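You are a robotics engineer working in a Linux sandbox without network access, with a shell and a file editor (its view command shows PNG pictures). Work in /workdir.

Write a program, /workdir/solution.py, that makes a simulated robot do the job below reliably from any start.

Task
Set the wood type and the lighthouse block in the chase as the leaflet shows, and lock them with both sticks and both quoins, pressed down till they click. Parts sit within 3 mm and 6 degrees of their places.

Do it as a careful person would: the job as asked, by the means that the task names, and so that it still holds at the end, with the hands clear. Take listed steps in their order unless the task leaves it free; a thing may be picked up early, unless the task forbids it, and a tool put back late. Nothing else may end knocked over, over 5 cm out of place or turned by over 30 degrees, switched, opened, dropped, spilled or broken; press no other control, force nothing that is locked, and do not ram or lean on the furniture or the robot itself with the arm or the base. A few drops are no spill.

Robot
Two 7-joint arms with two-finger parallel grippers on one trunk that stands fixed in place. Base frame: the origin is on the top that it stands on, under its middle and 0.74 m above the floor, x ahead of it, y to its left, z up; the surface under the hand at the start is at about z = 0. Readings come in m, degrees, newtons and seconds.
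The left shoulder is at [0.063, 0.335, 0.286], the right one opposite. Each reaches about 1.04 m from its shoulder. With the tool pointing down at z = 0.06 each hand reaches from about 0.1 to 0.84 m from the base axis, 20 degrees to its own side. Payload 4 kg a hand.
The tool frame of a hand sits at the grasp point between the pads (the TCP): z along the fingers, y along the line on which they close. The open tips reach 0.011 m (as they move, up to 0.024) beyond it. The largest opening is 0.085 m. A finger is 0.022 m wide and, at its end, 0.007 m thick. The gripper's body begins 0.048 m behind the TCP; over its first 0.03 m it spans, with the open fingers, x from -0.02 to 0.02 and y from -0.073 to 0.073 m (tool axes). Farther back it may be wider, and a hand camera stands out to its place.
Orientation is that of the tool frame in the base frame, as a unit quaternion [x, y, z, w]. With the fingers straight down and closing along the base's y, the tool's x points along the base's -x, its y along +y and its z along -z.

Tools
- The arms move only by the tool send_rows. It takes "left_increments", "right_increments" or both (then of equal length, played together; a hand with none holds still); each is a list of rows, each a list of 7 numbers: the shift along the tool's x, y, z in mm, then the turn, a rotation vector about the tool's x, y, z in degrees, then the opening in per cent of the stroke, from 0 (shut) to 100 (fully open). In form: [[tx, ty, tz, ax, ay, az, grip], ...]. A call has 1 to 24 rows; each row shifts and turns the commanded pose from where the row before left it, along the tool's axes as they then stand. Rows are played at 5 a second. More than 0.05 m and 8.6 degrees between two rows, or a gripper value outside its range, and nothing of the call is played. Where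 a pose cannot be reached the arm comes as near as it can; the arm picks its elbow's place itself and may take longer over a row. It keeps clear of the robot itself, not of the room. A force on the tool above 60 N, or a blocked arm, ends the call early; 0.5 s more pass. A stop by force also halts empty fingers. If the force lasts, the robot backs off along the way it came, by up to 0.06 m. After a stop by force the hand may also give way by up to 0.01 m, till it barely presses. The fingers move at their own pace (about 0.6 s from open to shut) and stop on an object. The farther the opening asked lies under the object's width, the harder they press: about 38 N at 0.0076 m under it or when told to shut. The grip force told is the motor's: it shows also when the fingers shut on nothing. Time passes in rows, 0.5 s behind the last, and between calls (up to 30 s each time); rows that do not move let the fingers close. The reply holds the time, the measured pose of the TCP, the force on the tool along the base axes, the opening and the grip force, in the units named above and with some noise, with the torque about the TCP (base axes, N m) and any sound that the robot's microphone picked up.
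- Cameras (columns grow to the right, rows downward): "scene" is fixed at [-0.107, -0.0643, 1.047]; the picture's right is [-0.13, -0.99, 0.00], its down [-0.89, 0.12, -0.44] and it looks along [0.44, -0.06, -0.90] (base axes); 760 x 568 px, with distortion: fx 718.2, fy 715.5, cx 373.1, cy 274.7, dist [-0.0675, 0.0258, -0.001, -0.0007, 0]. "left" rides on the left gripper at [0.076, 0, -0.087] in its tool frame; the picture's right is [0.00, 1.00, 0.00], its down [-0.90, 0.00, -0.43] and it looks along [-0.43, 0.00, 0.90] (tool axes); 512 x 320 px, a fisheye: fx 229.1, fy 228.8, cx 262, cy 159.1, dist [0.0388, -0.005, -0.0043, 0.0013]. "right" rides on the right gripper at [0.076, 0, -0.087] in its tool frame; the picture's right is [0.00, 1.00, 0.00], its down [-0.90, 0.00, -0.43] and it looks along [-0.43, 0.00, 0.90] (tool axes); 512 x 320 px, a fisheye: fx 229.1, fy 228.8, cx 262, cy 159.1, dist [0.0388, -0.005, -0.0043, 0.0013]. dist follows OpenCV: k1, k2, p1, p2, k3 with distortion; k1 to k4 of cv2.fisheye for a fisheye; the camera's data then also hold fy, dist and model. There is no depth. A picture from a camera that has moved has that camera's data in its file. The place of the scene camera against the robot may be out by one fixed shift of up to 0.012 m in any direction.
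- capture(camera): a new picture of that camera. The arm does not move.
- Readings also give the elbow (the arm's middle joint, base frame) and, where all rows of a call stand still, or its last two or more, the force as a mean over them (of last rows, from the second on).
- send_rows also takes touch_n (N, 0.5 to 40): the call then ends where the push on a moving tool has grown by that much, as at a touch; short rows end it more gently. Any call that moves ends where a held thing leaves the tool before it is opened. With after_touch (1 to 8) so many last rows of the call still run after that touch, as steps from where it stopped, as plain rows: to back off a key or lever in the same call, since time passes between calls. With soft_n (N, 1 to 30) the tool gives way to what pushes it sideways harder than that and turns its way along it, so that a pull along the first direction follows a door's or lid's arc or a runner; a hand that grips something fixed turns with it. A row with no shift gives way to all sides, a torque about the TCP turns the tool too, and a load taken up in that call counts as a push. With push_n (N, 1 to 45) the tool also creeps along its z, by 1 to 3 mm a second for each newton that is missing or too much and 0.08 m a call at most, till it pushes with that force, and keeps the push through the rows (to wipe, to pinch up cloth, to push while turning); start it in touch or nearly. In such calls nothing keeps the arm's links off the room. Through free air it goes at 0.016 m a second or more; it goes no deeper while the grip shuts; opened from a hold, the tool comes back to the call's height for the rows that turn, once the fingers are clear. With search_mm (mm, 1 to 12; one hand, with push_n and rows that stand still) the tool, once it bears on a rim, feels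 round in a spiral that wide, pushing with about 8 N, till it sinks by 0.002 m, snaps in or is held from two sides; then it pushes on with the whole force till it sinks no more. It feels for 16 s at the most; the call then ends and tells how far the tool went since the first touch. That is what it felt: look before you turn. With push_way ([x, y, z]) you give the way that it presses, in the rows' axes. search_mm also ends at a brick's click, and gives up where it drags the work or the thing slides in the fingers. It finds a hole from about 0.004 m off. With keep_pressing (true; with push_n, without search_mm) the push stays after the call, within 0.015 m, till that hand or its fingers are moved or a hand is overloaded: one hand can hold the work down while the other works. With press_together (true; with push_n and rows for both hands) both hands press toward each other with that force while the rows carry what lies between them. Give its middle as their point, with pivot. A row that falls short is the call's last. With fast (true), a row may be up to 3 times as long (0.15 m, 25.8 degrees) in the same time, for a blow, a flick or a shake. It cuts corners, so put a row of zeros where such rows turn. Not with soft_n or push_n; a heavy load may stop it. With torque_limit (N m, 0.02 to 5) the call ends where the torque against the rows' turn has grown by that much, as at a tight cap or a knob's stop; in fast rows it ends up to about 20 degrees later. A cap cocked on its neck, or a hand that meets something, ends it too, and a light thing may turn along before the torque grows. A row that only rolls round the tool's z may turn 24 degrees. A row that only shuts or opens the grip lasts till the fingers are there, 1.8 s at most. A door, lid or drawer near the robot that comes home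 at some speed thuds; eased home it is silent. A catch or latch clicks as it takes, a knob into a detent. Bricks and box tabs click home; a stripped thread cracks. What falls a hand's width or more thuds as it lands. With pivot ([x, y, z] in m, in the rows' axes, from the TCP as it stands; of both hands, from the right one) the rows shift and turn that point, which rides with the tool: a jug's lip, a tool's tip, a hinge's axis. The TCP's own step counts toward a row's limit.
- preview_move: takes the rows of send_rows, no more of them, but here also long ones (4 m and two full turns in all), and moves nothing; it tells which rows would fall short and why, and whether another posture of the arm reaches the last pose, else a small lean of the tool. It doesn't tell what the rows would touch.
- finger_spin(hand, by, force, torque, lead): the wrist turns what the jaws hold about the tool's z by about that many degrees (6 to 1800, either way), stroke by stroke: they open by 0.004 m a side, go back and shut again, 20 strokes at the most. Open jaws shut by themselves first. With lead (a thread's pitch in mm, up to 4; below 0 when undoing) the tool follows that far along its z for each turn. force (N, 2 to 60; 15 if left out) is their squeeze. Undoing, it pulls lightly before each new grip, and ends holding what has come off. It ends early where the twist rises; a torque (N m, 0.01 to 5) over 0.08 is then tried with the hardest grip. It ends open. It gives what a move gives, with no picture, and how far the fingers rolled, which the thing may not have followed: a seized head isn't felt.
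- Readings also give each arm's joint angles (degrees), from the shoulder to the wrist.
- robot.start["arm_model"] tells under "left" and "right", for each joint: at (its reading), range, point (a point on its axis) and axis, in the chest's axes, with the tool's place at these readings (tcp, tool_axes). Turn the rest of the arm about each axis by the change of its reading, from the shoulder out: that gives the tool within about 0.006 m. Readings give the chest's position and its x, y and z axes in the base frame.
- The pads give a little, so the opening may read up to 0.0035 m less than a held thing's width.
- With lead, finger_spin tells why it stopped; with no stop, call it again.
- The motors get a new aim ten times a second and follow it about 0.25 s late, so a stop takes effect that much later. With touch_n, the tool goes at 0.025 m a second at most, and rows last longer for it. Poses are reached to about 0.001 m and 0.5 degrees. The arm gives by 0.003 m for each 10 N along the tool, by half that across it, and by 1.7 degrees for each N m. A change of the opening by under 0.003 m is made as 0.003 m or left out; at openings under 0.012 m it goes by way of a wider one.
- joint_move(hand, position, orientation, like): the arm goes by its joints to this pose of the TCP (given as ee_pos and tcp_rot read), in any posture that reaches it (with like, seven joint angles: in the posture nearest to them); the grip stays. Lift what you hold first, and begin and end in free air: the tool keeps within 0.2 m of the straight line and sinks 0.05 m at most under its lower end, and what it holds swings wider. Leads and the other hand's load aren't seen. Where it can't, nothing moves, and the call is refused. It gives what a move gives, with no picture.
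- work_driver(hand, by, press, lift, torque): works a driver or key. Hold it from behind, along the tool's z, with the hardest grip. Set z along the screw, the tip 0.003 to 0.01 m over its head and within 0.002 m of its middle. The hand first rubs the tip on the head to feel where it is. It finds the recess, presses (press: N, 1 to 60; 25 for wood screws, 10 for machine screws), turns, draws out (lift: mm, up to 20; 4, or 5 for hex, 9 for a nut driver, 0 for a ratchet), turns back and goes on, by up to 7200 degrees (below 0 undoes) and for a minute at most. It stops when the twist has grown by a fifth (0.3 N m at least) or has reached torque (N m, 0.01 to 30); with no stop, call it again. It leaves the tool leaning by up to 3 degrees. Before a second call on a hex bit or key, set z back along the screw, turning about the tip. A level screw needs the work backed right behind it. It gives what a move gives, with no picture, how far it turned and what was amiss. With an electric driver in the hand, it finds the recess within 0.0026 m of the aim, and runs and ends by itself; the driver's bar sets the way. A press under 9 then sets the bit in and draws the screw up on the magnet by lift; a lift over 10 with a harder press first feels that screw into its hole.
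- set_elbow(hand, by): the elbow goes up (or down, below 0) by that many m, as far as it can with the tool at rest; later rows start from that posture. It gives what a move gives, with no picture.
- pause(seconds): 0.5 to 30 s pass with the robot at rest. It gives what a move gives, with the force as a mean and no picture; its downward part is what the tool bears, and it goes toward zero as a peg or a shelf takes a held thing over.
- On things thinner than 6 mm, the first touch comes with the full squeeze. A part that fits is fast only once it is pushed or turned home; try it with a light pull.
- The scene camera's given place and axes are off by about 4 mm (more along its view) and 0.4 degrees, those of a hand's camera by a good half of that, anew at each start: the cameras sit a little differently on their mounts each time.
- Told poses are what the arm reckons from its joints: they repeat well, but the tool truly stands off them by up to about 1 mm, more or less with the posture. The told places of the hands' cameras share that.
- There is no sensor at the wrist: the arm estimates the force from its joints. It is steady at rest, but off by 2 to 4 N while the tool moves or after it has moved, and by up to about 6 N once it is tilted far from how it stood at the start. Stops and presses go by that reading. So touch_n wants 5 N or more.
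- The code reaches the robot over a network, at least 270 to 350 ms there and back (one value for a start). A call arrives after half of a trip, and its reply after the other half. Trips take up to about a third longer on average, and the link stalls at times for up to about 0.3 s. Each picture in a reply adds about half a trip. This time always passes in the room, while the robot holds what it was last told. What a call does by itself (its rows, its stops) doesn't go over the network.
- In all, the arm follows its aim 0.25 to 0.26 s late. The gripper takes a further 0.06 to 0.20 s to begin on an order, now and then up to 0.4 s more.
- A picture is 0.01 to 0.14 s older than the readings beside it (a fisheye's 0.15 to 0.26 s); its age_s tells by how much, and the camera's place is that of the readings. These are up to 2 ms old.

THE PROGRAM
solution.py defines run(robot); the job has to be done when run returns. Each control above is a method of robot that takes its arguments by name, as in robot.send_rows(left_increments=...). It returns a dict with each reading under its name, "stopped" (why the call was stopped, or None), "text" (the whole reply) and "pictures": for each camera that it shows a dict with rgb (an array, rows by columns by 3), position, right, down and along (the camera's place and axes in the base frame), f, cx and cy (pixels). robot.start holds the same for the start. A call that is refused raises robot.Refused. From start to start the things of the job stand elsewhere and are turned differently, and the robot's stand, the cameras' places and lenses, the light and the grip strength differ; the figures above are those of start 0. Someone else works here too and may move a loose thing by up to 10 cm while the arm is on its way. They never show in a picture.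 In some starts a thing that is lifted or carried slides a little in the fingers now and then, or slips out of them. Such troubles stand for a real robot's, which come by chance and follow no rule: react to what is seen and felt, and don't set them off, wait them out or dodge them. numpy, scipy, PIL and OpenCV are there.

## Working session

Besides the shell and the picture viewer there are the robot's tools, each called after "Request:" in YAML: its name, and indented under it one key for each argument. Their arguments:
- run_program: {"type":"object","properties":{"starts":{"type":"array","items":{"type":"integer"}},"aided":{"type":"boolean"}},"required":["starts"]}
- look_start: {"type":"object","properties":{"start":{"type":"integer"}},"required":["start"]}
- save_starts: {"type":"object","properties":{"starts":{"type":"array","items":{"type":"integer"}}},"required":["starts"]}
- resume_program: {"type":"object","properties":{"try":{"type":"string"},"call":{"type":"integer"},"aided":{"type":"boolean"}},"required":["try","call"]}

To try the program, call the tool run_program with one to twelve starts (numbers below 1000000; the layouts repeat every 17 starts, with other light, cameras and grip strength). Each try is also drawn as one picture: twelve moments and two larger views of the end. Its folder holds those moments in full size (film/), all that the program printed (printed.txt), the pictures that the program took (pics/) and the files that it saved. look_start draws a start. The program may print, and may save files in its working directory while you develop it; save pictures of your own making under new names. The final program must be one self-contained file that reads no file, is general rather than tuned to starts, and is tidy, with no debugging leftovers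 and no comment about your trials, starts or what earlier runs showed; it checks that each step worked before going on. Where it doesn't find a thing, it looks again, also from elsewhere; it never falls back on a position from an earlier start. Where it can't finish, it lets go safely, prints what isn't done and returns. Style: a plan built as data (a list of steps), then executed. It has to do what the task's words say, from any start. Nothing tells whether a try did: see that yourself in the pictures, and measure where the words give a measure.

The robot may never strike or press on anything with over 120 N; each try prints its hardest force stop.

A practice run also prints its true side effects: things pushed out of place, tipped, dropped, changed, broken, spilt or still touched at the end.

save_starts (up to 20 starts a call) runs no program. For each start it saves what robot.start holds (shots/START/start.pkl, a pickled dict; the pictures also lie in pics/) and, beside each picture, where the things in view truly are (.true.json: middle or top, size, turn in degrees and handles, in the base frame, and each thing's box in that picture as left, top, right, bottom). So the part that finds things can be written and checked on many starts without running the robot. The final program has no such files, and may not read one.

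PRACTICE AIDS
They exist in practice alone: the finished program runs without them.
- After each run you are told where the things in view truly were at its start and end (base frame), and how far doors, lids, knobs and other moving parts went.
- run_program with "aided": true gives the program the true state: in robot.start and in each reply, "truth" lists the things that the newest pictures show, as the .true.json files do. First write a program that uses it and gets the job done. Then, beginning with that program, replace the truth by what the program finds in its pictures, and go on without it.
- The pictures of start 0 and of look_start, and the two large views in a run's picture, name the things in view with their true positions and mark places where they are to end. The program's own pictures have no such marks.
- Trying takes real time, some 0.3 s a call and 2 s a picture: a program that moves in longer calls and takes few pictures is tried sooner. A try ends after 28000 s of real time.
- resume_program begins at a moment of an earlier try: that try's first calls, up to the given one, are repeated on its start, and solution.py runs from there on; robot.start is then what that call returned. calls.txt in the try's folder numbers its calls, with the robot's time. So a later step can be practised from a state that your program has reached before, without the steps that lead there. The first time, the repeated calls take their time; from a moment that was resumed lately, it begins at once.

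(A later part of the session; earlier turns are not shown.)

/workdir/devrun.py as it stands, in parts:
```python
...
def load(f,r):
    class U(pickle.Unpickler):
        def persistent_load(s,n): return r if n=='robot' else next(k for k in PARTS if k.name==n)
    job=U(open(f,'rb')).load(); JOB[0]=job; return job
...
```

Request:
run_program:
  starts: [136,137,139,141,142,145,148,149,151,152]

```text
start 136: the program ran to its end; ended at 1145 s after 433 calls; force stops 0; side effects: none; picture: runs/021_start136/film.png
truly, at the start (base frame, m): iron chase middle [0.345, -0.117, 0.01], turned -105.0 degrees; letter w block middle [0.284, 0.27, 0.021], turned -59.0 degrees; letter o block middle [0.388, 0.138, 0.021], turned -91.0 degrees; letter l block middle [0.443, 0.176, 0.021], turned 26.0 degrees; letter e block middle [0.471, 0.269, 0.012], turned 67.0 degrees; letter d block middle [0.35, 0.288, 0.021], turned 153.0 degrees; letter i block middle [0.206, 0.164, 0.021], turned -169.0 degrees; letter t block middle [0.258, 0.127, 0.021], turned -75.0 degrees; lighthouse block middle [0.4, -0.338, 0.021], turned 90.0 degrees; short stick middle [0.417, -0.507, 0.019], turned 118.0 degrees; long stick middle [0.286, -0.496, 0.019], turned -38.0 degrees; short quoin middle [0.43, -0.416, 0.016], turned -101.0 degrees; long quoin middle [0.297, -0.321, 0.016], turned -104.0 degrees; furniture board middle [0.34, -0.4, 0.005], turned -90.0 degrees; forme leaflet middle [0.588, -0.147, 0.133], turned -89.0 degrees; type board middle [0.322, 0.185, 0.005], turned -85.0 degrees
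truly, at the end (base frame, m): iron chase middle [0.345, -0.117, 0.01], turned -105.0 degrees; letter w block middle [0.397, -0.06, 0.018], turned -105.0 degrees; letter o block middle [0.388, -0.095, 0.018], turned 75.0 degrees; letter l block middle [0.381, -0.12, 0.018], turned -105.0 degrees; letter e block middle [0.357, -0.041, 0.018], turned -105.0 degrees; letter d block middle [0.35, -0.066, 0.018], turned -105.0 degrees; letter i block middle [0.344, -0.087, 0.018], turned 75.0 degrees; letter t block middle [0.339, -0.107, 0.018], turned -105.0 degrees; lighthouse block middle [0.349, -0.152, 0.018], turned -105.0 degrees; short stick middle [0.34, -0.186, 0.016], turned -15.0 degrees; long stick middle [0.31, -0.101, 0.016], turned 75.0 degrees; short quoin middle [0.336, -0.202, 0.017], turned -105.0 degrees; long quoin middle [0.297, -0.091, 0.017], turned 75.0 degrees; blue t-shirt middle [0.331, 0.438, 0.032], its own corners (two of the hem, then the upper outer ends) [[0.335, 0.359, 0.001], [0.327, 0.431, 0.001], [0.429, 0.487, 0.001], [0.254, 0.383, 0.001]], the middle of its top edge [0.353, 0.522, 0.005], 21% lying open; yellow cloth middle [0.327, -0.725, 0.021], its own corners [[0.269, -0.7, 0.001], [0.299, -0.81, 0.001], [0.358, -0.815, 0.001], [0.422, -0.613, 0.002]], 27% lying open; furniture board middle [0.34, -0.4, 0.005], turned -90.0 degrees
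The forme is set and locked.

start 137: the program ran to its end; ended at 1196 s after 468 calls; force stops 0; side effects: none; picture: runs/021_start137/film.png
truly, at the start (base frame, m): iron chase middle [0.296, -0.147, 0.01], turned 14.0 degrees; letter w block middle [0.191, 0.127, 0.019], turned 35.0 degrees; letter o block middle [0.308, 0.296, 0.021], turned 124.0 degrees; letter l block middle [0.402, 0.189, 0.021], turned -123.0 degrees; letter e block middle [0.226, 0.279, 0.021], turned -135.0 degrees; letter d block middle [0.297, 0.169, 0.021], turned -20.0 degrees; letter i block middle [0.385, 0.265, 0.021], turned -109.0 degrees; letter t block middle [0.2, 0.208, 0.021], turned -51.0 degrees; lighthouse block middle [0.416, -0.322, 0.021], turned 7.0 degrees; short stick middle [0.225, -0.327, 0.019], turned -112.0 degrees; long stick middle [0.205, -0.414, 0.018], turned 10.0 degrees; short quoin middle [0.381, -0.465, 0.016], turned 166.0 degrees; long quoin middle [0.289, -0.318, 0.016], turned 135.0 degrees; forme leaflet middle [0.596, -0.212, 0.133], turned -95.0 degrees; furniture board middle [0.34, -0.4, 0.005], turned -90.0 degrees; type board middle [0.317, 0.188, 0.005], turned -85.0 degrees
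truly, at the end (base frame, m): iron chase middle [0.296, -0.147, 0.01], turned 14.0 degrees; letter w block middle [0.221, -0.129, 0.018], turned 14.0 degrees; letter o block middle [0.255, -0.12, 0.018], turned 14.0 degrees; letter l block middle [0.281, -0.114, 0.018], turned 13.0 degrees; letter e block middle [0.223, -0.173, 0.018], turned 14.0 degrees; letter d block middle [0.249, -0.167, 0.018], turned 14.0 degrees; letter i block middle [0.269, -0.162, 0.018], turned -166.0 degrees; letter t block middle [0.289, -0.157, 0.018], turned 14.0 degrees; lighthouse block middle [0.325, -0.127, 0.018], turned 13.0 degrees; short stick middle [0.359, -0.118, 0.016], turned -77.0 degrees; long stick middle [0.299, -0.185, 0.016], turned 13.0 degrees; short quoin middle [0.374, -0.114, 0.017], turned -166.0 degrees; long quoin middle [0.295, -0.201, 0.017], turned 14.0 degrees; blue t-shirt middle [0.331, 0.438, 0.032], its own corners (two of the hem, then the upper outer ends) [[0.335, 0.359, 0.001], [0.327, 0.431, 0.001], [0.429, 0.487, 0.001], [0.254, 0.383, 0.001]], the middle of its top edge [0.353, 0.522, 0.005], 21% lying open; yellow cloth middle [0.327, -0.725, 0.021], its own corners [[0.269, -0.7, 0.001], [0.299, -0.81, 0.001], [0.358, -0.815, 0.001], [0.422, -0.613, 0.002]], 27% lying open; furniture board middle [0.34, -0.4, 0.005], turned -90.0 degrees
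Setback: the long stick does not seem to lie as it did.
Setback: the long stick or the chase has shifted.
The forme is set and locked.

start 139: the program ran to its end; ended at 1247 s after 472 calls; force stops 0; side effects: none; picture: runs/021_start139/film.png
truly, at the start (base frame, m): iron chase middle [0.291, -0.076, 0.01], turned -173.0 degrees; letter w block middle [0.417, 0.202, 0.021], turned 65.0 degrees; letter o block middle [0.27, 0.394, 0.017], turned 63.0 degrees; letter l block middle [0.342, 0.374, 0.021], turned 79.0 degrees; letter e block middle [0.232, 0.309, 0.021], turned 135.0 degrees; letter d block middle [0.426, 0.392, 0.018], turned -133.0 degrees; letter i block middle [0.248, 0.163, 0.021], turned -69.0 degrees; letter t block middle [0.208, 0.243, 0.021], turned -168.0 degrees; lighthouse block middle [0.4, -0.238, 0.021], turned 90.0 degrees; short stick middle [0.487, -0.394, 0.007], turned -104.0 degrees; long stick middle [0.238, -0.221, 0.019], turned 165.0 degrees; short quoin middle [0.297, -0.418, 0.013], turned -90.0 degrees; long quoin middle [0.316, -0.339, 0.016], turned -67.0 degrees; forme leaflet middle [0.595, 0.004, 0.133], turned -93.0 degrees; furniture board middle [0.34, -0.3, 0.005], turned -90.0 degrees; type board middle [0.312, 0.268, 0.005], turned -89.0 degrees
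truly, at the end (base frame, m): iron chase middle [0.291, -0.076, 0.01], turned -173.0 degrees; letter w block middle [0.363, -0.103, 0.018], turned -173.0 degrees; letter o block middle [0.328, -0.107, 0.018], turned -173.0 degrees; letter l block middle [0.302, -0.11, 0.018], turned -173.0 degrees; letter e block middle [0.366, -0.059, 0.018], turned -173.0 degrees; letter d block middle [0.34, -0.062, 0.018], turned -173.0 degrees; letter i block middle [0.319, -0.064, 0.018], turned 7.0 degrees; letter t block middle [0.299, -0.066, 0.018], turned -173.0 degrees; lighthouse block middle [0.26, -0.093, 0.018], turned -173.0 degrees; short stick middle [0.225, -0.097, 0.016], turned 97.0 degrees; long stick middle [0.293, -0.037, 0.016], turned -174.0 degrees; short quoin middle [0.209, -0.099, 0.017], turned 7.0 degrees; long quoin middle [0.298, -0.022, 0.017], turned -173.0 degrees; blue t-shirt middle [0.331, 0.538, 0.032], its own corners (two of the hem, then the upper outer ends) [[0.335, 0.459, 0.001], [0.327, 0.531, 0.001], [0.429, 0.587, 0.001], [0.254, 0.483, 0.001]], the middle of its top edge [0.353, 0.622, 0.005], 21% lying open; yellow cloth middle [0.327, -0.625, 0.021], its own corners [[0.269, -0.6, 0.001], [0.299, -0.71, 0.001], [0.358, -0.715, 0.001], [0.422, -0.513, 0.002]], 27% lying open; furniture board middle [0.34, -0.3, 0.005], turned -90.0 degrees
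The forme is set and locked.

start 141: the program ran to its end; ended at 1437 s after 529 calls; force stops 0; side effects: none; picture: runs/021_start141/film.png
truly, at the start (base frame, m): iron chase middle [0.245, -0.197, 0.01], turned 12.0 degrees; letter w block middle [0.408, 0.152, 0.02], turned 37.0 degrees; letter o block middle [0.212, 0.249, 0.021], turned 121.0 degrees; letter l block middle [0.316, 0.208, 0.021], turned -95.0 degrees; letter e block middle [0.177, 0.059, 0.021], turned 145.0 degrees; letter d block middle [0.333, 0.159, 0.021], turned 2.0 degrees; letter i block middle [0.124, 0.239, 0.007], turned 153.0 degrees; letter t block middle [0.163, 0.172, 0.021], turned -116.0 degrees; lighthouse block middle [0.35, -0.388, 0.021], turned 90.0 degrees; short stick middle [0.142, -0.429, 0.007], turned -80.0 degrees; long stick middle [0.417, -0.472, 0.018], turned -27.0 degrees; short quoin middle [0.224, -0.506, 0.016], turned -21.0 degrees; long quoin middle [0.242, -0.362, 0.016], turned 128.0 degrees; forme leaflet middle [0.532, -0.165, 0.133], turned -90.0 degrees; type board middle [0.278, 0.145, 0.005], turned -88.0 degrees; furniture board middle [0.29, -0.45, 0.005], turned -90.0 degrees
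truly, at the end (base frame, m): iron chase middle [0.245, -0.197, 0.01], turned 12.0 degrees; letter w block middle [0.171, -0.176, 0.018], turned 12.0 degrees; letter o block middle [0.205, -0.169, 0.018], turned 12.0 degrees; letter l block middle [0.231, -0.164, 0.018], turned 12.0 degrees; letter e block middle [0.172, -0.221, 0.018], turned 12.0 degrees; letter d block middle [0.198, -0.216, 0.018], turned 12.0 degrees; letter i block middle [0.218, -0.211, 0.018], turned 12.0 degrees; letter t block middle [0.238, -0.207, 0.018], turned 12.0 degrees; lighthouse block middle [0.274, -0.177, 0.018], turned 12.0 degrees; short stick middle [0.309, -0.17, 0.016], turned -78.0 degrees; long stick middle [0.247, -0.236, 0.016], turned -168.0 degrees; short quoin middle [0.324, -0.167, 0.017], turned 12.0 degrees; long quoin middle [0.243, -0.251, 0.017], turned -168.0 degrees; furniture board middle [0.29, -0.45, 0.005], turned -90.0 degrees; blue t-shirt middle [0.281, 0.388, 0.032], its own corners (two of the hem, then the upper outer ends) [[0.285, 0.309, 0.001], [0.277, 0.381, 0.001], [0.379, 0.437, 0.001], [0.204, 0.333, 0.001]], the middle of its top edge [0.303, 0.472, 0.005], 21% lying open; yellow cloth middle [0.277, -0.775, 0.021], its own corners [[0.219, -0.75, 0.001], [0.249, -0.86, 0.001], [0.308, -0.865, 0.001], [0.372, -0.663, 0.002]], 27% lying open
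The forme is set and locked.

start 142: the program ran to its end; ended at 1044 s after 405 calls; force stops 0; side effects: none; picture: runs/021_start142/film.png
truly, at the start (base frame, m): iron chase middle [0.283, -0.122, 0.01], turned 33.0 degrees; letter w block middle [0.455, 0.159, 0.017], turned -72.0 degrees; letter o block middle [0.245, 0.242, 0.021], turned -96.0 degrees; letter l block middle [0.325, 0.241, 0.021], turned 80.0 degrees; letter e block middle [0.167, 0.166, 0.012], turned -132.0 degrees; letter d block middle [0.447, 0.248, 0.018], turned 142.0 degrees; letter i block middle [0.324, 0.174, 0.021], turned 92.0 degrees; letter t block middle [0.246, 0.119, 0.021], turned -20.0 degrees; lighthouse block middle [0.4, -0.338, 0.021], turned 90.0 degrees; short stick middle [0.46, -0.425, 0.019], turned -52.0 degrees; long stick middle [0.25, -0.4, 0.019], turned -90.0 degrees; short quoin middle [0.365, -0.464, 0.016], turned 20.0 degrees; long quoin middle [0.304, -0.376, 0.016], turned 119.0 degrees; forme leaflet middle [0.613, -0.153, 0.133], turned -85.0 degrees; furniture board middle [0.34, -0.4, 0.005], turned -90.0 degrees; type board middle [0.313, 0.201, 0.005], turned -87.0 degrees
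truly, at the end (base frame, m): iron chase middle [0.283, -0.123, 0.01], turned 33.0 degrees; letter w block middle [0.206, -0.13, 0.018], turned 33.0 degrees; letter o block middle [0.236, -0.111, 0.018], turned -147.0 degrees; letter l block middle [0.259, -0.096, 0.018], turned 33.0 degrees; letter e block middle [0.224, -0.171, 0.018], turned 33.0 degrees; letter d block middle [0.246, -0.157, 0.018], turned 33.0 degrees; letter i block middle [0.264, -0.145, 0.018], turned 33.0 degrees; letter t block middle [0.281, -0.134, 0.018], turned 33.0 degrees; lighthouse block middle [0.304, -0.094, 0.018], turned 33.0 degrees; short stick middle [0.333, -0.075, 0.016], turned -57.0 degrees; long stick middle [0.299, -0.158, 0.016], turned -148.0 degrees; short quoin middle [0.347, -0.066, 0.017], turned 33.0 degrees; long quoin middle [0.301, -0.174, 0.017], turned -147.0 degrees; blue t-shirt middle [0.331, 0.438, 0.032], its own corners (two of the hem, then the upper outer ends) [[0.335, 0.359, 0.001], [0.327, 0.431, 0.001], [0.429, 0.487, 0.001], [0.254, 0.383, 0.001]], the middle of its top edge [0.353, 0.522, 0.005], 21% lying open; yellow cloth middle [0.327, -0.725, 0.021], its own corners [[0.269, -0.7, 0.001], [0.299, -0.81, 0.001], [0.358, -0.815, 0.001], [0.422, -0.613, 0.002]], 27% lying open; furniture board middle [0.34, -0.4, 0.005], turned -90.0 degrees
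The forme is set and locked.

start 145: the program ran to its end; ended at 1159 s after 440 calls; force stops 0; side effects: none; picture: runs/021_start145/film.png
truly, at the start (base frame, m): iron chase middle [0.253, -0.095, 0.01], turned -102.0 degrees; letter w block middle [0.276, 0.206, 0.021], turned -7.0 degrees; letter o block middle [0.256, 0.32, 0.021], turned 21.0 degrees; letter l block middle [0.234, 0.131, 0.021], turned -16.0 degrees; letter e block middle [0.133, 0.111, 0.015], turned -161.0 degrees; letter d block middle [0.403, 0.322, 0.019], turned 133.0 degrees; letter i block middle [0.334, 0.244, 0.021], turned 6.0 degrees; letter t block middle [0.196, 0.329, 0.021], turned 67.0 degrees; lighthouse block middle [0.363, -0.293, 0.021], turned 0.0 degrees; short stick middle [0.42, -0.377, 0.018], turned 167.0 degrees; long stick middle [0.2, -0.35, 0.019], turned -90.0 degrees; short quoin middle [0.282, -0.442, 0.016], turned 129.0 degrees; long quoin middle [0.28, -0.379, 0.016], turned 30.0 degrees; forme leaflet middle [0.559, -0.104, 0.133], turned -98.0 degrees; furniture board middle [0.29, -0.35, 0.005], turned -90.0 degrees; yellow cloth middle [0.277, -0.675, 0.021], its own corners [[0.219, -0.65, 0.001], [0.249, -0.76, 0.001], [0.308, -0.765, 0.001], [0.372, -0.563, 0.002]], 27% lying open
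truly, at the end (base frame, m): iron chase middle [0.253, -0.095, 0.01], turned -102.0 degrees; letter w block middle [0.302, -0.036, 0.018], turned -102.0 degrees; letter o block middle [0.294, -0.07, 0.018], turned -102.0 degrees; letter l block middle [0.289, -0.096, 0.018], turned -102.0 degrees; letter e block middle [0.26, -0.019, 0.018], turned -102.0 degrees; letter d block middle [0.255, -0.044, 0.018], turned -102.0 degrees; letter i block middle [0.25, -0.065, 0.018], turned -102.0 degrees; letter t block middle [0.246, -0.085, 0.018], turned -102.0 degrees; lighthouse block middle [0.259, -0.13, 0.018], turned -102.0 degrees; short stick middle [0.252, -0.165, 0.016], turned 168.0 degrees; long stick middle [0.217, -0.081, 0.016], turned 78.0 degrees; short quoin middle [0.248, -0.18, 0.017], turned -102.0 degrees; long quoin middle [0.204, -0.072, 0.017], turned 79.0 degrees; blue t-shirt middle [0.281, 0.488, 0.032], its own corners (two of the hem, then the upper outer ends) [[0.285, 0.409, 0.001], [0.277, 0.481, 0.001], [0.379, 0.537, 0.001], [0.204, 0.433, 0.001]], the middle of its top edge [0.303, 0.572, 0.005], 21% lying open; yellow cloth middle [0.277, -0.675, 0.021], its own corners [[0.219, -0.65, 0.001], [0.249, -0.76, 0.001], [0.308, -0.765, 0.001], [0.372, -0.563, 0.002]], 27% lying open; furniture board middle [0.29, -0.35, 0.005], turned -90.0 degrees
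The forme is set and locked.

start 148: the program ran to its end; ended at 1255 s after 488 calls; force stops 0; side effects: none; picture: runs/021_start148/film.png
truly, at the start (base frame, m): iron chase middle [0.265, -0.11, 0.01], turned -5.0 degrees; letter w block middle [0.279, 0.267, 0.021], turned 178.0 degrees; letter o block middle [0.247, 0.19, 0.021], turned -178.0 degrees; letter l block middle [0.217, 0.134, 0.021], turned -104.0 degrees; letter e block middle [0.172, 0.302, 0.021], turned 120.0 degrees; letter d block middle [0.383, 0.334, 0.021], turned 175.0 degrees; letter i block middle [0.389, 0.171, 0.021], turned -16.0 degrees; letter t block middle [0.131, 0.193, 0.016], turned 8.0 degrees; lighthouse block middle [0.358, -0.271, 0.021], turned -179.0 degrees; short stick middle [0.424, -0.478, 0.007], turned -128.0 degrees; long stick middle [0.206, -0.29, 0.019], turned 91.0 degrees; short quoin middle [0.371, -0.369, 0.016], turned 98.0 degrees; long quoin middle [0.256, -0.272, 0.016], turned 134.0 degrees; forme leaflet middle [0.562, -0.036, 0.133], turned -80.0 degrees; furniture board middle [0.29, -0.35, 0.005], turned -90.0 degrees; type board middle [0.27, 0.23, 0.005], turned -90.0 degrees
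truly, at the end (base frame, m): iron chase middle [0.265, -0.11, 0.01], turned -5.0 degrees; letter w block middle [0.2, -0.068, 0.018], turned -5.0 degrees; letter o block middle [0.236, -0.071, 0.018], turned -5.0 degrees; letter l block middle [0.262, -0.074, 0.018], turned -5.0 degrees; letter e block middle [0.188, -0.111, 0.018], turned -5.0 degrees; letter d block middle [0.214, -0.113, 0.018], turned -5.0 degrees; letter i block middle [0.235, -0.115, 0.018], turned 175.0 degrees; letter t block middle [0.256, -0.117, 0.018], turned -5.0 degrees; lighthouse block middle [0.299, -0.1, 0.018], turned -6.0 degrees; short stick middle [0.334, -0.103, 0.016], turned -96.0 degrees; long stick middle [0.255, -0.147, 0.016], turned -6.0 degrees; short quoin middle [0.35, -0.104, 0.017], turned -5.0 degrees; long quoin middle [0.247, -0.161, 0.017], turned -5.0 degrees; blue t-shirt middle [0.281, 0.488, 0.032], its own corners (two of the hem, then the upper outer ends) [[0.285, 0.409, 0.001], [0.277, 0.481, 0.001], [0.379, 0.537, 0.001], [0.204, 0.433, 0.001]], the middle of its top edge [0.303, 0.572, 0.005], 21% lying open; yellow cloth middle [0.277, -0.675, 0.021], its own corners [[0.219, -0.65, 0.001], [0.249, -0.76, 0.001], [0.308, -0.765, 0.001], [0.372, -0.563, 0.002]], 27% lying open; furniture board middle [0.29, -0.35, 0.005], turned -90.0 degrees
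Setback: the right arm was stopped: stopped in row 5 (right hand): the held thing left the tool; the commanded pose is now the measured one.
Setback: the right arm was stopped: stopped in row 14 (right hand): the held thing left the tool; the commanded pose is now the measured one.
The forme is set and locked.

start 149: the program ran to its end; ended at 1370 s after 493 calls; force stops 0; side effects: none; picture: runs/021_start149/film.png
truly, at the start (base frame, m): iron chase middle [0.258, -0.076, 0.01], turned 172.0 degrees; letter w block middle [0.197, 0.278, 0.021], turned 2.0 degrees; letter o block middle [0.305, 0.334, 0.021], turned -173.0 degrees; letter l block middle [0.379, 0.176, 0.021], turned 105.0 degrees; letter e block middle [0.282, 0.176, 0.021], turned 38.0 degrees; letter d block middle [0.137, 0.154, 0.016], turned 85.0 degrees; letter i block middle [0.201, 0.107, 0.019], turned -7.0 degrees; letter t block middle [0.219, 0.175, 0.021], turned 88.0 degrees; lighthouse block middle [0.25, -0.289, 0.021], turned 102.0 degrees; short stick middle [0.419, -0.443, 0.01], turned -101.0 degrees; long stick middle [0.175, -0.351, 0.019], turned -95.0 degrees; short quoin middle [0.206, -0.427, 0.016], turned 160.0 degrees; long quoin middle [0.282, -0.389, 0.016], turned 141.0 degrees; forme leaflet middle [0.553, -0.081, 0.133], turned -94.0 degrees; type board middle [0.277, 0.231, 0.005], turned -84.0 degrees; furniture board middle [0.264, -0.358, 0.005], turned -95.0 degrees
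truly, at the end (base frame, m): iron chase middle [0.259, -0.076, 0.01], turned 172.0 degrees; letter w block middle [0.321, -0.12, 0.018], turned 172.0 degrees; letter o block middle [0.286, -0.115, 0.018], turned -8.0 degrees; letter l block middle [0.26, -0.112, 0.018], turned 172.0 degrees; letter e block middle [0.336, -0.078, 0.018], turned 172.0 degrees; letter d block middle [0.309, -0.074, 0.018], turned 172.0 degrees; letter i block middle [0.288, -0.071, 0.018], turned -8.0 degrees; letter t block middle [0.268, -0.068, 0.018], turned 172.0 degrees; lighthouse block middle [0.224, -0.084, 0.018], turned 172.0 degrees; short stick middle [0.189, -0.079, 0.016], turned 82.0 degrees; long stick middle [0.27, -0.039, 0.016], turned -8.0 degrees; short quoin middle [0.173, -0.077, 0.017], turned -8.0 degrees; long quoin middle [0.279, -0.025, 0.017], turned -8.0 degrees; blue t-shirt middle [0.281, 0.488, 0.032], its own corners (two of the hem, then the upper outer ends) [[0.285, 0.409, 0.001], [0.277, 0.481, 0.001], [0.379, 0.537, 0.001], [0.204, 0.433, 0.001]], the middle of its top edge [0.303, 0.572, 0.005], 21% lying open; yellow cloth middle [0.277, -0.675, 0.021], its own corners [[0.219, -0.65, 0.001], [0.249, -0.76, 0.001], [0.308, -0.765, 0.001], [0.372, -0.563, 0.002]], 27% lying open; furniture board middle [0.264, -0.358, 0.005], turned -95.0 degrees
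Setback: the right arm was stopped: stopped in row 8 (right hand): the held thing left the tool; the commanded pose is now the measured one.
Setback: the left arm was stopped: stopped in row 17 (left hand): the held thing left the tool; the commanded pose is now the measured one.
Setback: the right arm was stopped: stopped in row 24 (right hand): the arm was blocked (arm near the robot's body); the commanded pose is now the measured one.
The forme is set and locked.

start 151: the program ran to its end; ended at 1279 s after 487 calls; force stops 0; side effects: none; picture: runs/021_start151/film.png
truly, at the start (base frame, m): iron chase middle [0.319, -0.189, 0.01], turned -129.0 degrees; letter w block middle [0.404, 0.236, 0.021], turned 72.0 degrees; letter o block middle [0.442, 0.082, 0.021], turned -61.0 degrees; letter l block middle [0.237, 0.242, 0.021], turned 145.0 degrees; letter e block middle [0.214, 0.001, 0.012], turned -98.0 degrees; letter d block middle [0.186, 0.133, 0.017], turned 55.0 degrees; letter i block middle [0.348, 0.151, 0.021], turned 130.0 degrees; letter t block middle [0.261, 0.152, 0.021], turned -166.0 degrees; lighthouse block middle [0.412, -0.407, 0.021], turned 130.0 degrees; short stick middle [0.443, -0.577, 0.007], turned 2.0 degrees; long stick middle [0.255, -0.523, 0.019], turned 62.0 degrees; short quoin middle [0.351, -0.573, 0.013], turned -73.0 degrees; long quoin middle [0.318, -0.359, 0.016], turned 83.0 degrees; furniture board middle [0.34, -0.45, 0.005], turned -90.0 degrees; type board middle [0.325, 0.152, 0.005], turned -83.0 degrees; forme leaflet middle [0.613, -0.18, 0.133], turned -86.0 degrees
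truly, at the end (base frame, m): iron chase middle [0.32, -0.189, 0.01], turned -129.0 degrees; letter w block middle [0.39, -0.159, 0.018], turned -129.0 degrees; letter o block middle [0.368, -0.186, 0.018], turned 51.0 degrees; letter l block middle [0.351, -0.207, 0.018], turned -129.0 degrees; letter e block middle [0.361, -0.125, 0.018], turned -129.0 degrees; letter d block middle [0.345, -0.145, 0.018], turned -129.0 degrees; letter i block middle [0.331, -0.161, 0.018], turned -129.0 degrees; letter t block middle [0.318, -0.177, 0.018], turned -129.0 degrees; lighthouse block middle [0.309, -0.223, 0.018], turned -129.0 degrees; short stick middle [0.287, -0.25, 0.016], turned 141.0 degrees; long stick middle [0.294, -0.16, 0.016], turned -130.0 degrees; short quoin middle [0.277, -0.263, 0.017], turned 51.0 degrees; long quoin middle [0.287, -0.146, 0.017], turned -129.0 degrees; furniture board middle [0.34, -0.45, 0.005], turned -90.0 degrees; yellow cloth middle [0.327, -0.775, 0.021], its own corners [[0.269, -0.75, 0.001], [0.299, -0.86, 0.001], [0.358, -0.865, 0.001], [0.422, -0.663, 0.002]], 27% lying open; blue t-shirt middle [0.331, 0.388, 0.032], its own corners (two of the hem, then the upper outer ends) [[0.335, 0.309, 0.001], [0.327, 0.381, 0.001], [0.429, 0.437, 0.001], [0.254, 0.333, 0.001]], the middle of its top edge [0.353, 0.472, 0.005], 21% lying open
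Setback: the fingers did not close on the lighthouse block.
The forme is set and locked.

start 152: the program ran to its end; ended at 1157 s after 433 calls; force stops 0; side effects: none; picture: runs/021_start152/film.png
truly, at the start (base frame, m): iron chase middle [0.236, -0.074, 0.01], turned -8.0 degrees; letter w block middle [0.387, 0.249, 0.021], turned 165.0 degrees; letter o block middle [0.207, 0.233, 0.021], turned -165.0 degrees; letter l block middle [0.342, 0.17, 0.021], turned -54.0 degrees; letter e block middle [0.155, 0.352, 0.016], turned -56.0 degrees; letter d block middle [0.265, 0.324, 0.021], turned 173.0 degrees; letter i block middle [0.228, 0.116, 0.021], turned 5.0 degrees; letter t block middle [0.153, 0.16, 0.021], turned 44.0 degrees; lighthouse block middle [0.303, -0.378, 0.021], turned -83.0 degrees; short stick middle [0.406, -0.378, 0.019], turned 136.0 degrees; long stick middle [0.202, -0.244, 0.018], turned -156.0 degrees; short quoin middle [0.271, -0.451, 0.016], turned 88.0 degrees; long quoin middle [0.354, -0.192, 0.007], turned 172.0 degrees; forme leaflet middle [0.555, -0.101, 0.133], turned -81.0 degrees; furniture board middle [0.286, -0.355, 0.005], turned -89.0 degrees; type board middle [0.275, 0.228, 0.005], turned -87.0 degrees
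truly, at the end (base frame, m): iron chase middle [0.236, -0.074, 0.01], turned -8.0 degrees; letter w block middle [0.173, -0.029, 0.018], turned -8.0 degrees; letter o block middle [0.208, -0.034, 0.018], turned 172.0 degrees; letter l block middle [0.234, -0.038, 0.018], turned -8.0 degrees; letter e block middle [0.159, -0.072, 0.018], turned -8.0 degrees; letter d block middle [0.185, -0.075, 0.018], turned -8.0 degrees; letter i block middle [0.206, -0.078, 0.018], turned -8.0 degrees; letter t block middle [0.227, -0.081, 0.018], turned -8.0 degrees; lighthouse block middle [0.271, -0.065, 0.018], turned -8.0 degrees; short stick middle [0.305, -0.07, 0.016], turned 82.0 degrees; long stick middle [0.225, -0.111, 0.016], turned 172.0 degrees; short quoin middle [0.321, -0.072, 0.017], turned 173.0 degrees; long quoin middle [0.216, -0.124, 0.017], turned 172.0 degrees; blue t-shirt middle [0.281, 0.488, 0.032], its own corners (two of the hem, then the upper outer ends) [[0.285, 0.409, 0.001], [0.277, 0.481, 0.001], [0.379, 0.537, 0.001], [0.204, 0.433, 0.001]], the middle of its top edge [0.303, 0.572, 0.005], 21% lying open; yellow cloth middle [0.277, -0.675, 0.021], its own corners [[0.219, -0.65, 0.001], [0.249, -0.76, 0.001], [0.308, -0.765, 0.001], [0.372, -0.563, 0.002]], 27% lying open; furniture board middle [0.286, -0.355, 0.005], turned -89.0 degrees
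The forme is set and locked.
```

```bash
cd /workdir; cat chk.py; head -2 e017.txt; cat > e021.txt <<'E'
136 345 -117 -105  397 -60 18 -105  388 -95 18 75  381 -120 18 -105  357 -41 18 -105  350 -66 18 -105  344 -87 18 75  339 -107 18 -105  349 -152 18 -105  340 -186 16 -15  310 -101 16 75  336 -202 17 -105  297 -91 17 75
137 296 -147 14  221 -129 18 14  255 -120 18 14  281 -114 18 13  223 -173 18 14  249 -167 18 14  269 -162 18 -166  289 -157 18 14  325 -127 18 13  359 -118 16 -77  299 -185 16 13  374 -114 17 -166  295 -201 17 14
139 291 -76 -173  363 -103 18 -173  328 -107 18 -173  302 -110 18 -173  366 -59 18 -173  340 -62 18 -173  319 -64 18 7  299 -66 18 -173  260 -93 18 -173  225 -97 16 97  293 -37 16 -174  209 -99 17 7  298 -22 17 -173
141 245 -197 12  171 -176 18 12  205 -169 18 12  231 -164 18 12  172 -221 18 12  198 -216 18 12  218 -211 18 12  238 -207 18 12  274 -177 18 12  309 -170 16 -78  247 -236 16 -168  324 -167 17 12  243 -251 17 -168
142 283 -123 33  206 -130 18 33  236 -111 18 -147  259 -96 18 33  224 -171 18 33  246 -157 18 33  264 -145 18 33  281 -134 18 33  304 -94 18 33  333 -75 16 -57  299 -158 16 -148  347 -66 17 33  301 -174 17 -147
145 253 -95 -102  302 -36 18 -102  294 -70 18 -102  289 -96 18 -102  260 -19 18 -102  255 -44 18 -102  250 -65 18 -102  246 -85 18 -102  259 -130 18 -102  252 -165 16 168  217 -81 16 78  248 -180 17 -102  204 -72 17 79
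148 265 -110 -5  200 -68 18 -5  236 -71 18 -5  262 -74 18 -5  188 -111 18 -5  214 -113 18 -5  235 -115 18 175  256 -117 18 -5  299 -100 18 -6  334 -103 16 -96  255 -147 16 -6  350 -104 17 -5  247 -161 17 -5
149 259 -76 172  321 -120 18 172  286 -115 18 -8  260 -112 18 172  336 -78 18 172  309 -74 18 172  288 -71 18 -8  268 -68 18 172  224 -84 18 172  189 -79 16 82  270 -39 16 -8  173 -77 17 -8  279 -25 17 -8
151 320 -189 -129  390 -159 18 -129  368 -186 18 51  351 -207 18 -129  361 -125 18 -129  345 -145 18 -129  331 -161 18 -129  318 -177 18 -129  309 -223 18 -129  287 -250 16 141  294 -160 16 -130  277 -263 17 51  287 -146 17 -129
152 236 -74 -8  173 -29 18 -8  208 -34 18 172  234 -38 18 -8  159 -72 18 -8  185 -75 18 -8  206 -78 18 -8  227 -81 18 -8  271 -65 18 -8  305 -70 16 82  225 -111 16 172  321 -72 17 173  216 -124 17 172
E
sed 's/e017.txt/e021.txt/' chk.py > chk21.py; python chk21.py e021.txt < e021.txt; ls runs/021_start149; grep -n -i 'blocked' runs/021_start149/calls.txt | cut -c1-400; grep -il 'blocked' runs/*/calls.txt runs/*/printed.txt runs/*/trace.txt
```

```text
import sys; import numpy as np; from main import *
# rows: start: chase x y yaw | W O L E D I T LH SS LS SQ LQ as x y z yaw (mm)
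ORDER=[LETTER_W,LETTER_O,LETTER_L,LETTER_E,LETTER_D,LETTER_I,LETTER_T,LIGHTHOUSE,SHORT_STICK,LONG_STICK,SHORT_QUOIN,LONG_QUOIN]
for line in open(sys.argv[1]):
    if not line.strip(): continue
    n,*v=line.replace(',',' ').split(); v=np.array(v,float)
    ch=frame(turn(Z,v[2])[:3,:3],(v[0],v[1],0)); out=[]; worst=0; wa=0
    for k,(x,y,z,a) in zip(ORDER,v[3:].reshape(12,4)):
        p=inverse(ch)@frame(turn(Z,a)[:3,:3],(x,y,z)); d=p[:3,3]-k.place[:3,3]
        ang=min(gap(p@f,k.place)[1] for f in k.symmetries)
        if 'quoin' in k.name: ang=abs((ang+45)%90-45)
        worst=max(worst,length(d)); wa=max(wa,ang); out.append('%+.0f%+.0f%+.0f'%tuple(d))
    print(n,'worst %.1f mm %.0f deg'%(worst,wa),' '.join(out))
103 296 -147 14  221 -129 18 14, 255 -120 18 14, 281 -114 18 14, 223 -173 18 14, 249 -167 18 14, 269 -162 18 -166, 289 -157 18 13, 325 -126 18 13, 359 -118 16 -77, 299 -185 16 13, 374 -114 17 -167, 295 -201 17 14
104 292 -65 -15  235 -13 18 -15, 269 -22 18 165, 295 -29 18 -15, 216 -54 18 -15, 242 -61 18 -15, 262 -66 18 -15, 282 -71 18 -15, 328 -61 18 -15, 362 -69 16 75, 277 -100 16 165, 377 -73 17 -15, 266 -113 17 -14
136 worst 1.8 mm 0 deg -0+0+0 +0+1+0 -0+0+0 -0+1+0 -1+0+0 -0+0+0 -0+0+0 -1-0+0 -2-0+0 -0+0+0 +1-0-0 +0-1-0
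137 worst 1.7 mm 1 deg -0+0+0 -0+1+0 -0+0+0 -1+1+0 -1+1+0 -1+1+0 -1+1+0 -1-1+0 -2-0+0 -0+1+0 -0-0+0 -1+0+0
139 worst 1.8 mm 1 deg +0+0+0 -0-0+0 -0-0+0 -0+1+0 -1+1+0 -1+0+0 -1-0+0 -1-0+0 -2-0+0 -1-0+0 +0-1+0 -1-0+0
141 worst 1.6 mm 0 deg +0+1+0 -1+0+0 -1-0+0 -0+1+0 -0-0+0 -1+1+0 -1+0+0 -1+0+0 -1-0+0 -0-0+0 -0-1+0 -0-0+0
142 worst 1.7 mm 1 deg -0+1+0 -0+0+0 +1+0+0 +1+1+0 +0+0+0 +1+1+0 +0+1+0 -0-0+0 -2-0+0 +0+0+0 +1-1+0 +0-0+0
145 worst 1.2 mm 1 deg +0+0+0 -0-0+0 -0+0+0 +1-0+0 -1+0+0 -0-0+0 -0-0+0 -1-0+0 -1+0+0 -0+0+0 +0-1+0 +1-0+0
148 worst 1.7 mm 1 deg -0+1+0 +1+1+0 +0+0+0 -0+1+0 -1+1+0 -1+1+0 -0+1+0 -1-0+0 -2-0+0 -1+1+0 +0-0+0 -1+0+0
149 worst 1.3 mm 0 deg +1-0+0 +1-0+0 +0+0+0 -0+0+0 +1-0+0 +1-0+0 +0-0+0 -0-1+0 -1-0+0 +0+0+0 +1-1+0 +0-1+0
151 worst 1.7 mm 1 deg +1+0+0 +0+0+0 +1+0+0 +1+0+0 -0+1+0 -0-0+0 -0-0+0 -0-0+0 -2-0+0 -0-0+0 +1-0+0 +0-0+0
152 worst 2.0 mm 1 deg -0+0+0 -0+0+0 -1+0+0 -0+0+0 -1+1+0 -1+1+0 +0+1+0 -0+0+0 -2+0+0 +0+0+0 +0+0+0 +0+0+0
calls.txt
film
film.png
pics
printed.txt
solution.py
runs/021_start149/printed.txt
```

View /workdir/runs/021_start149/film.png

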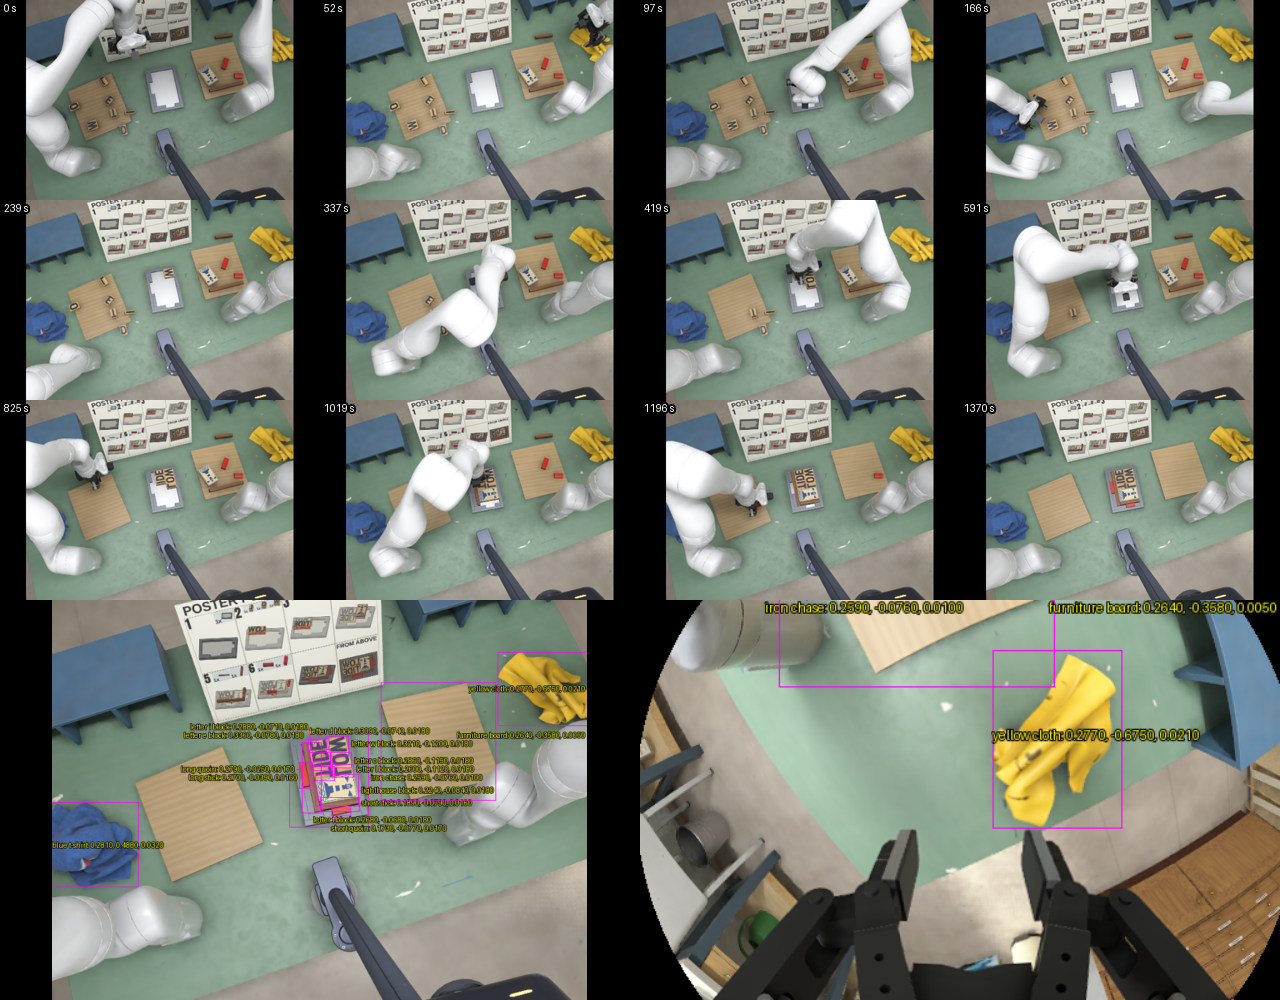

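```bash
cd /workdir/runs/021_start149; head -5 calls.txt | cut -c1-300; wc -l calls.txt; ls pics | wc -l; ls pics | head -8; cat pics/$(ls pics | grep json | tail -1); cat printed.txt
```

```text
1 3.2 s send_rows
2 8.7 s joint_move
3 12.1 s send_rows
4 26.3 s joint_move
5 28.8 s send_rows
493 calls.txt
188
000_left.json
000_left.png
000_right.json
000_right.png
000_scene.json
000_scene.png
008_left.json
008_left.png
{"position": [0.1785, -0.0372, 0.1771], "right": [0.9848, -0.1733, 0.0097], "down": [-0.1609, -0.8904, 0.4257], "along": [-0.0652, -0.4209, -0.9048], "f": 229.1, "cx": 262.0, "cy": 159.1, "fy": 228.8, "dist": [0.0388, -0.005, -0.0043, 0.0013], "model": "fisheye", "age_s": 0.227}Setback: the right arm was stopped: stopped in row 8 (right hand): the held thing left the tool; the commanded pose is now the measured one.
Setback: the left arm was stopped: stopped in row 17 (left hand): the held thing left the tool; the commanded pose is now the measured one.
Setback: the right arm was stopped: stopped in row 24 (right hand): the arm was blocked (arm near the robot's body); the commanded pose is now the measured one.
The forme is set and locked.
```

```bash
cd /workdir/runs/021_start149; python - <<'E'
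import json,glob,re
C=[l.split() for l in open('calls.txt')]
P={int(f[5:8]):f for f in glob.glob('pics/*.json')}
t=0;line=''
for n,tt,_,k in C:
    n=int(n);tt=float(tt)
    if n>=150:
        if k=='capture':
            j=json.load(open(P[n])); print(line,'|',n,P[n][9],[round(x*1000) for x in j['position']],[round(x,1) for x in j['along']]); line=''
        else: line+=' %.0f%s'%(tt-t,'J' if k=='joint_move' else '')
    t=tt
E
```

```text
Traceback (most recent call last):
  File "<stdin>", line 9, in <module>
KeyError: 156
```

```bash
cd /workdir/runs/021_start149; ls pics | grep json | tr '\n' ' ' | sed 's/.json//g'; echo; grep capture calls.txt | cut -d' ' -f1 | tr '\n' ' '
```

```text
000_left 000_right 000_scene 008_left 010_left 013_left 015_left 018_left 023_right 026_right 028_right 031_right 033_right 039_right 042_right 046_right 049_right 051_right 057_left 060_left 064_left 068_left 070_left 073_left 080_right 087_right 101_right 106_left 111_right 118_right 132_right 137_left 140_left 146_left 160_left 162_left 169_right 177_right 190_right 196_left 198_left 203_right 211_right 225_right 229_left 231_left 233_left 239_left 253_left 255_left 259_right 268_right 270_right 275_left 285_left 287_left 290_left 292_left 302_left 305_left 309_right 326_left 328_left 334_left 347_left 353_right 357_left 362_left 376_left 380_right 383_right 398_left 401_left 406_left 424_left 429_right 433_right 439_right 454_right 456_right 459_right 461_right 463_right 476_left 478_left 484_left 498_left 502_right 504_right 508_right 523_left 525_left 531_left 546_left 
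6 8 10 12 14 18 20 22 24 26 30 32 35 37 39 43 45 48 51 53 55 60 66 78 82 86 92 104 108 111 116 129 131 137 144 156 161 163 167 174 187 191 193 195 200 213 215 219 227 229 234 243 245 247 249 259 261 265 281 283 288 301 306 310 315 328 332 335 349 352 357 374 379 382 388 403 405 407 409 411 424 426 431 445 449 451 454 469 471 477 491 
```

```bash
cd /workdir/runs/021_start149; python - <<'E'
import json,glob,re
C=[l.split() for l in open('calls.txt')]
P=iter(sorted(f for f in glob.glob('pics/*.json') if '000_' not in f))
t=0;line=''
for n,tt,_,k in C:
    n=int(n);tt=float(tt)
    if k=='capture':
        f=next(P); j=json.load(open(f))
        if n>=150: print(line,'|',n,f[5:10],[round(x*1000) for x in j['position']],[round(x,1) for x in j['along']])
        line=''
    else: line+=' %.0f%s'%(tt-t,'J' if k=='joint_move' else '')
    t=tt
E
```

```text
 2 3 2 1 1 2 4 2 2 3 2 | 156 190_r [374, -78, 178] [-0.4, 0.0, -0.9]
 6 4J 6 1 | 161 196_l [141, 157, 188] [0.2, 0.1, -1.0]
 6 | 163 198_l [94, 84, 164] [0.3, 0.6, -0.8]
 6 6 4 | 167 203_r [27, 162, 157] [0.6, -0.0, -0.8]
 4 2 2 6 6 4 | 174 211_r [281, -141, 172] [0.1, 0.4, -0.9]
 2 3 2 1 2 2 2 4 2 2 3 2 | 187 225_r [348, -73, 179] [-0.4, 0.0, -0.9]
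 6 3J 6 | 191 229_l [227, 149, 186] [-0.0, -0.1, -1.0]
 5 | 193 231_l [122, 80, 168] [0.6, 0.2, -0.8]
 5 | 195 233_l [190, -22, 138] [0.1, 0.7, -0.7]
 4 2 2 3 | 200 239_l [259, -137, 173] [0.1, 0.4, -0.9]
 2 3 2 1 2 2 4 2 2 1 3 2 | 213 253_l [248, -68, 178] [0.4, 0.0, -0.9]
 4 | 215 255_l [221, 178, 190] [0.2, 0.1, -1.0]
 6 6 4 | 219 259_r [292, 173, 181] [-0.4, 0.0, -0.9]
 4 2 2 2 2 2 2 | 227 268_r [283, 91, 181] [-0.3, -0.3, -0.9]
 5 | 229 270_r [378, 5, 163] [-0.6, 0.2, -0.8]
 12 1 6 2 | 234 275_l [208, -82, 117] [0.5, 0.6, -0.6]
 4 2 2 6 4 2 2 4 | 243 285_l [340, 29, 178] [0.0, 0.1, -1.0]
 11 | 245 287_l [288, 142, 178] [0.2, -0.4, -0.9]
 13 | 247 290_l [422, 75, 133] [-0.5, -0.4, -0.8]
 10 | 249 292_l [357, -30, 113] [-0.3, 0.8, -0.6]
 4 2 2 6 4 1 1 2 6 | 259 302_l [400, 195, 137] [-0.6, -0.2, -0.8]
 4 | 261 305_l [407, 67, 179] [-0.4, 0.1, -0.9]
 11 6 3 | 265 309_r [443, 209, 115] [-0.4, -0.7, -0.6]
 4 2 2 6 2 2 2 4 1 1 2 6 4 2J 4 | 281 326_l [379, 246, 185] [-0.0, -0.1, -1.0]
 5 | 283 328_l [371, 126, 181] [0.0, 0.4, -0.9]
 4 1 2 4 | 288 334_l [240, -136, 170] [0.1, 0.4, -0.9]
 2 3 2 1 2 2 4 2 2 1 3 2 | 301 347_l [227, -65, 177] [0.4, -0.0, -0.9]
 6 3 2J 4 | 306 353_r [249, -292, 212] [0.0, -0.2, -1.0]
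 4 6 5 | 310 357_l [322, -272, 186] [-0.4, -0.1, -0.9]
 4 2 2 4 | 315 362_l [221, -2, 178] [-0.1, -0.4, -0.9]
 2 3 2 1 1 2 2 4 2 2 2 2 | 328 376_l [262, -82, 178] [-0.4, 0.0, -0.9]
 7 2 4 | 332 380_r [176, -355, 245] [0.0, -0.2, -1.0]
 8 5 | 335 383_r [159, -522, 84] [0.1, 0.9, -0.3]
 4 2 2 6 2 4 1 1 2 6 2 3J 4 | 349 398_l [280, 283, 234] [-0.0, -0.1, -1.0]
 7 1 | 352 401_l [365, 186, 190] [-0.4, 0.1, -0.9]
 4 1 2 3 | 357 406_l [364, -43, 181] [-0.4, 0.1, -0.9]
 2 2 2 2 2 1 2 2 4 3 2 2 4 3 2 3 | 374 424_l [298, -12, 175] [-0.3, -0.3, -0.9]
 6 2 2J 4 | 379 429_r [418, -447, 200] [-0.0, -0.2, -1.0]
 7 2 | 382 433_r [405, -517, 181] [0.1, 0.4, -0.9]
 4 2 2 6 2 | 388 439_r [192, -8, 182] [-0.1, -0.4, -0.9]
 2 2 2 1 2 2 1 2 6 2 4 3 2 3 | 403 454_r [186, -76, 180] [-0.1, 0.2, -1.0]
 4 | 405 456_r [201, -156, 161] [-0.1, 0.6, -0.8]
 4 | 407 459_r [379, -319, 143] [-0.6, 0.2, -0.8]
 3 | 409 461_r [344, -444, 170] [-0.5, 0.4, -0.8]
 8 | 411 463_r [375, -275, 120] [-0.5, -0.6, -0.6]
 4 2 2 8 4 1 1 2 6 4 3J 5 | 424 476_l [276, 202, 191] [-0.0, -0.1, -1.0]
 6 | 426 478_l [237, 87, 190] [0.1, 0.4, -0.9]
 4 1 2 6 | 431 484_l [199, -6, 181] [0.4, -0.1, -0.9]
 2 2 2 1 3 2 2 2 2 4 3 2 2 | 445 498_l [239, -25, 178] [0.4, 0.0, -0.9]
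 6 2 4 | 449 502_r [318, -457, 137] [-0.5, -0.4, -0.8]
 5 | 451 504_r [206, -430, 185] [-0.0, -0.2, -1.0]
 8 1 | 454 508_r [345, -475, 121] [-0.8, 0.3, -0.6]
 4 2 2 6 2 4 1 1 1 2 6 4 2J 5 | 469 523_l [272, 202, 178] [-0.0, -0.1, -1.0]
 6 | 471 525_l [235, 87, 189] [0.1, 0.4, -0.9]
 4 2 2 6 3 | 477 531_l [177, -6, 179] [-0.1, -0.4, -0.9]
 2 2 2 1 3 3 1 2 2 4 3 2 2 | 491 546_l [178, -37, 177] [-0.1, -0.4, -0.9]
```

```bash
cd /workdir; sed -n 262,275p runs/021_start149/calls.txt; cat > solution.py <<'E'
def run(robot):
    s=robot.start
    print(s.get('text','')[:1200])
    print({k:v for k,v in s.items() if k.startswith(('right_','left_','stopped'))})
    robot.capture(camera='scene'); robot.capture(camera='right')
E
```

```text
262 759.3 s send_rows
263 765.6 s send_rows
264 768.9 s send_rows
265 769.2 s capture
266 772.8 s send_rows
267 775.0 s send_rows
268 776.7 s send_rows
269 783.2 s send_rows
270 784.8 s send_rows
271 786.7 s send_rows
272 788.6 s send_rows
273 792.1 s send_rows
274 793.1 s send_rows
275 794.4 s send_rows
```

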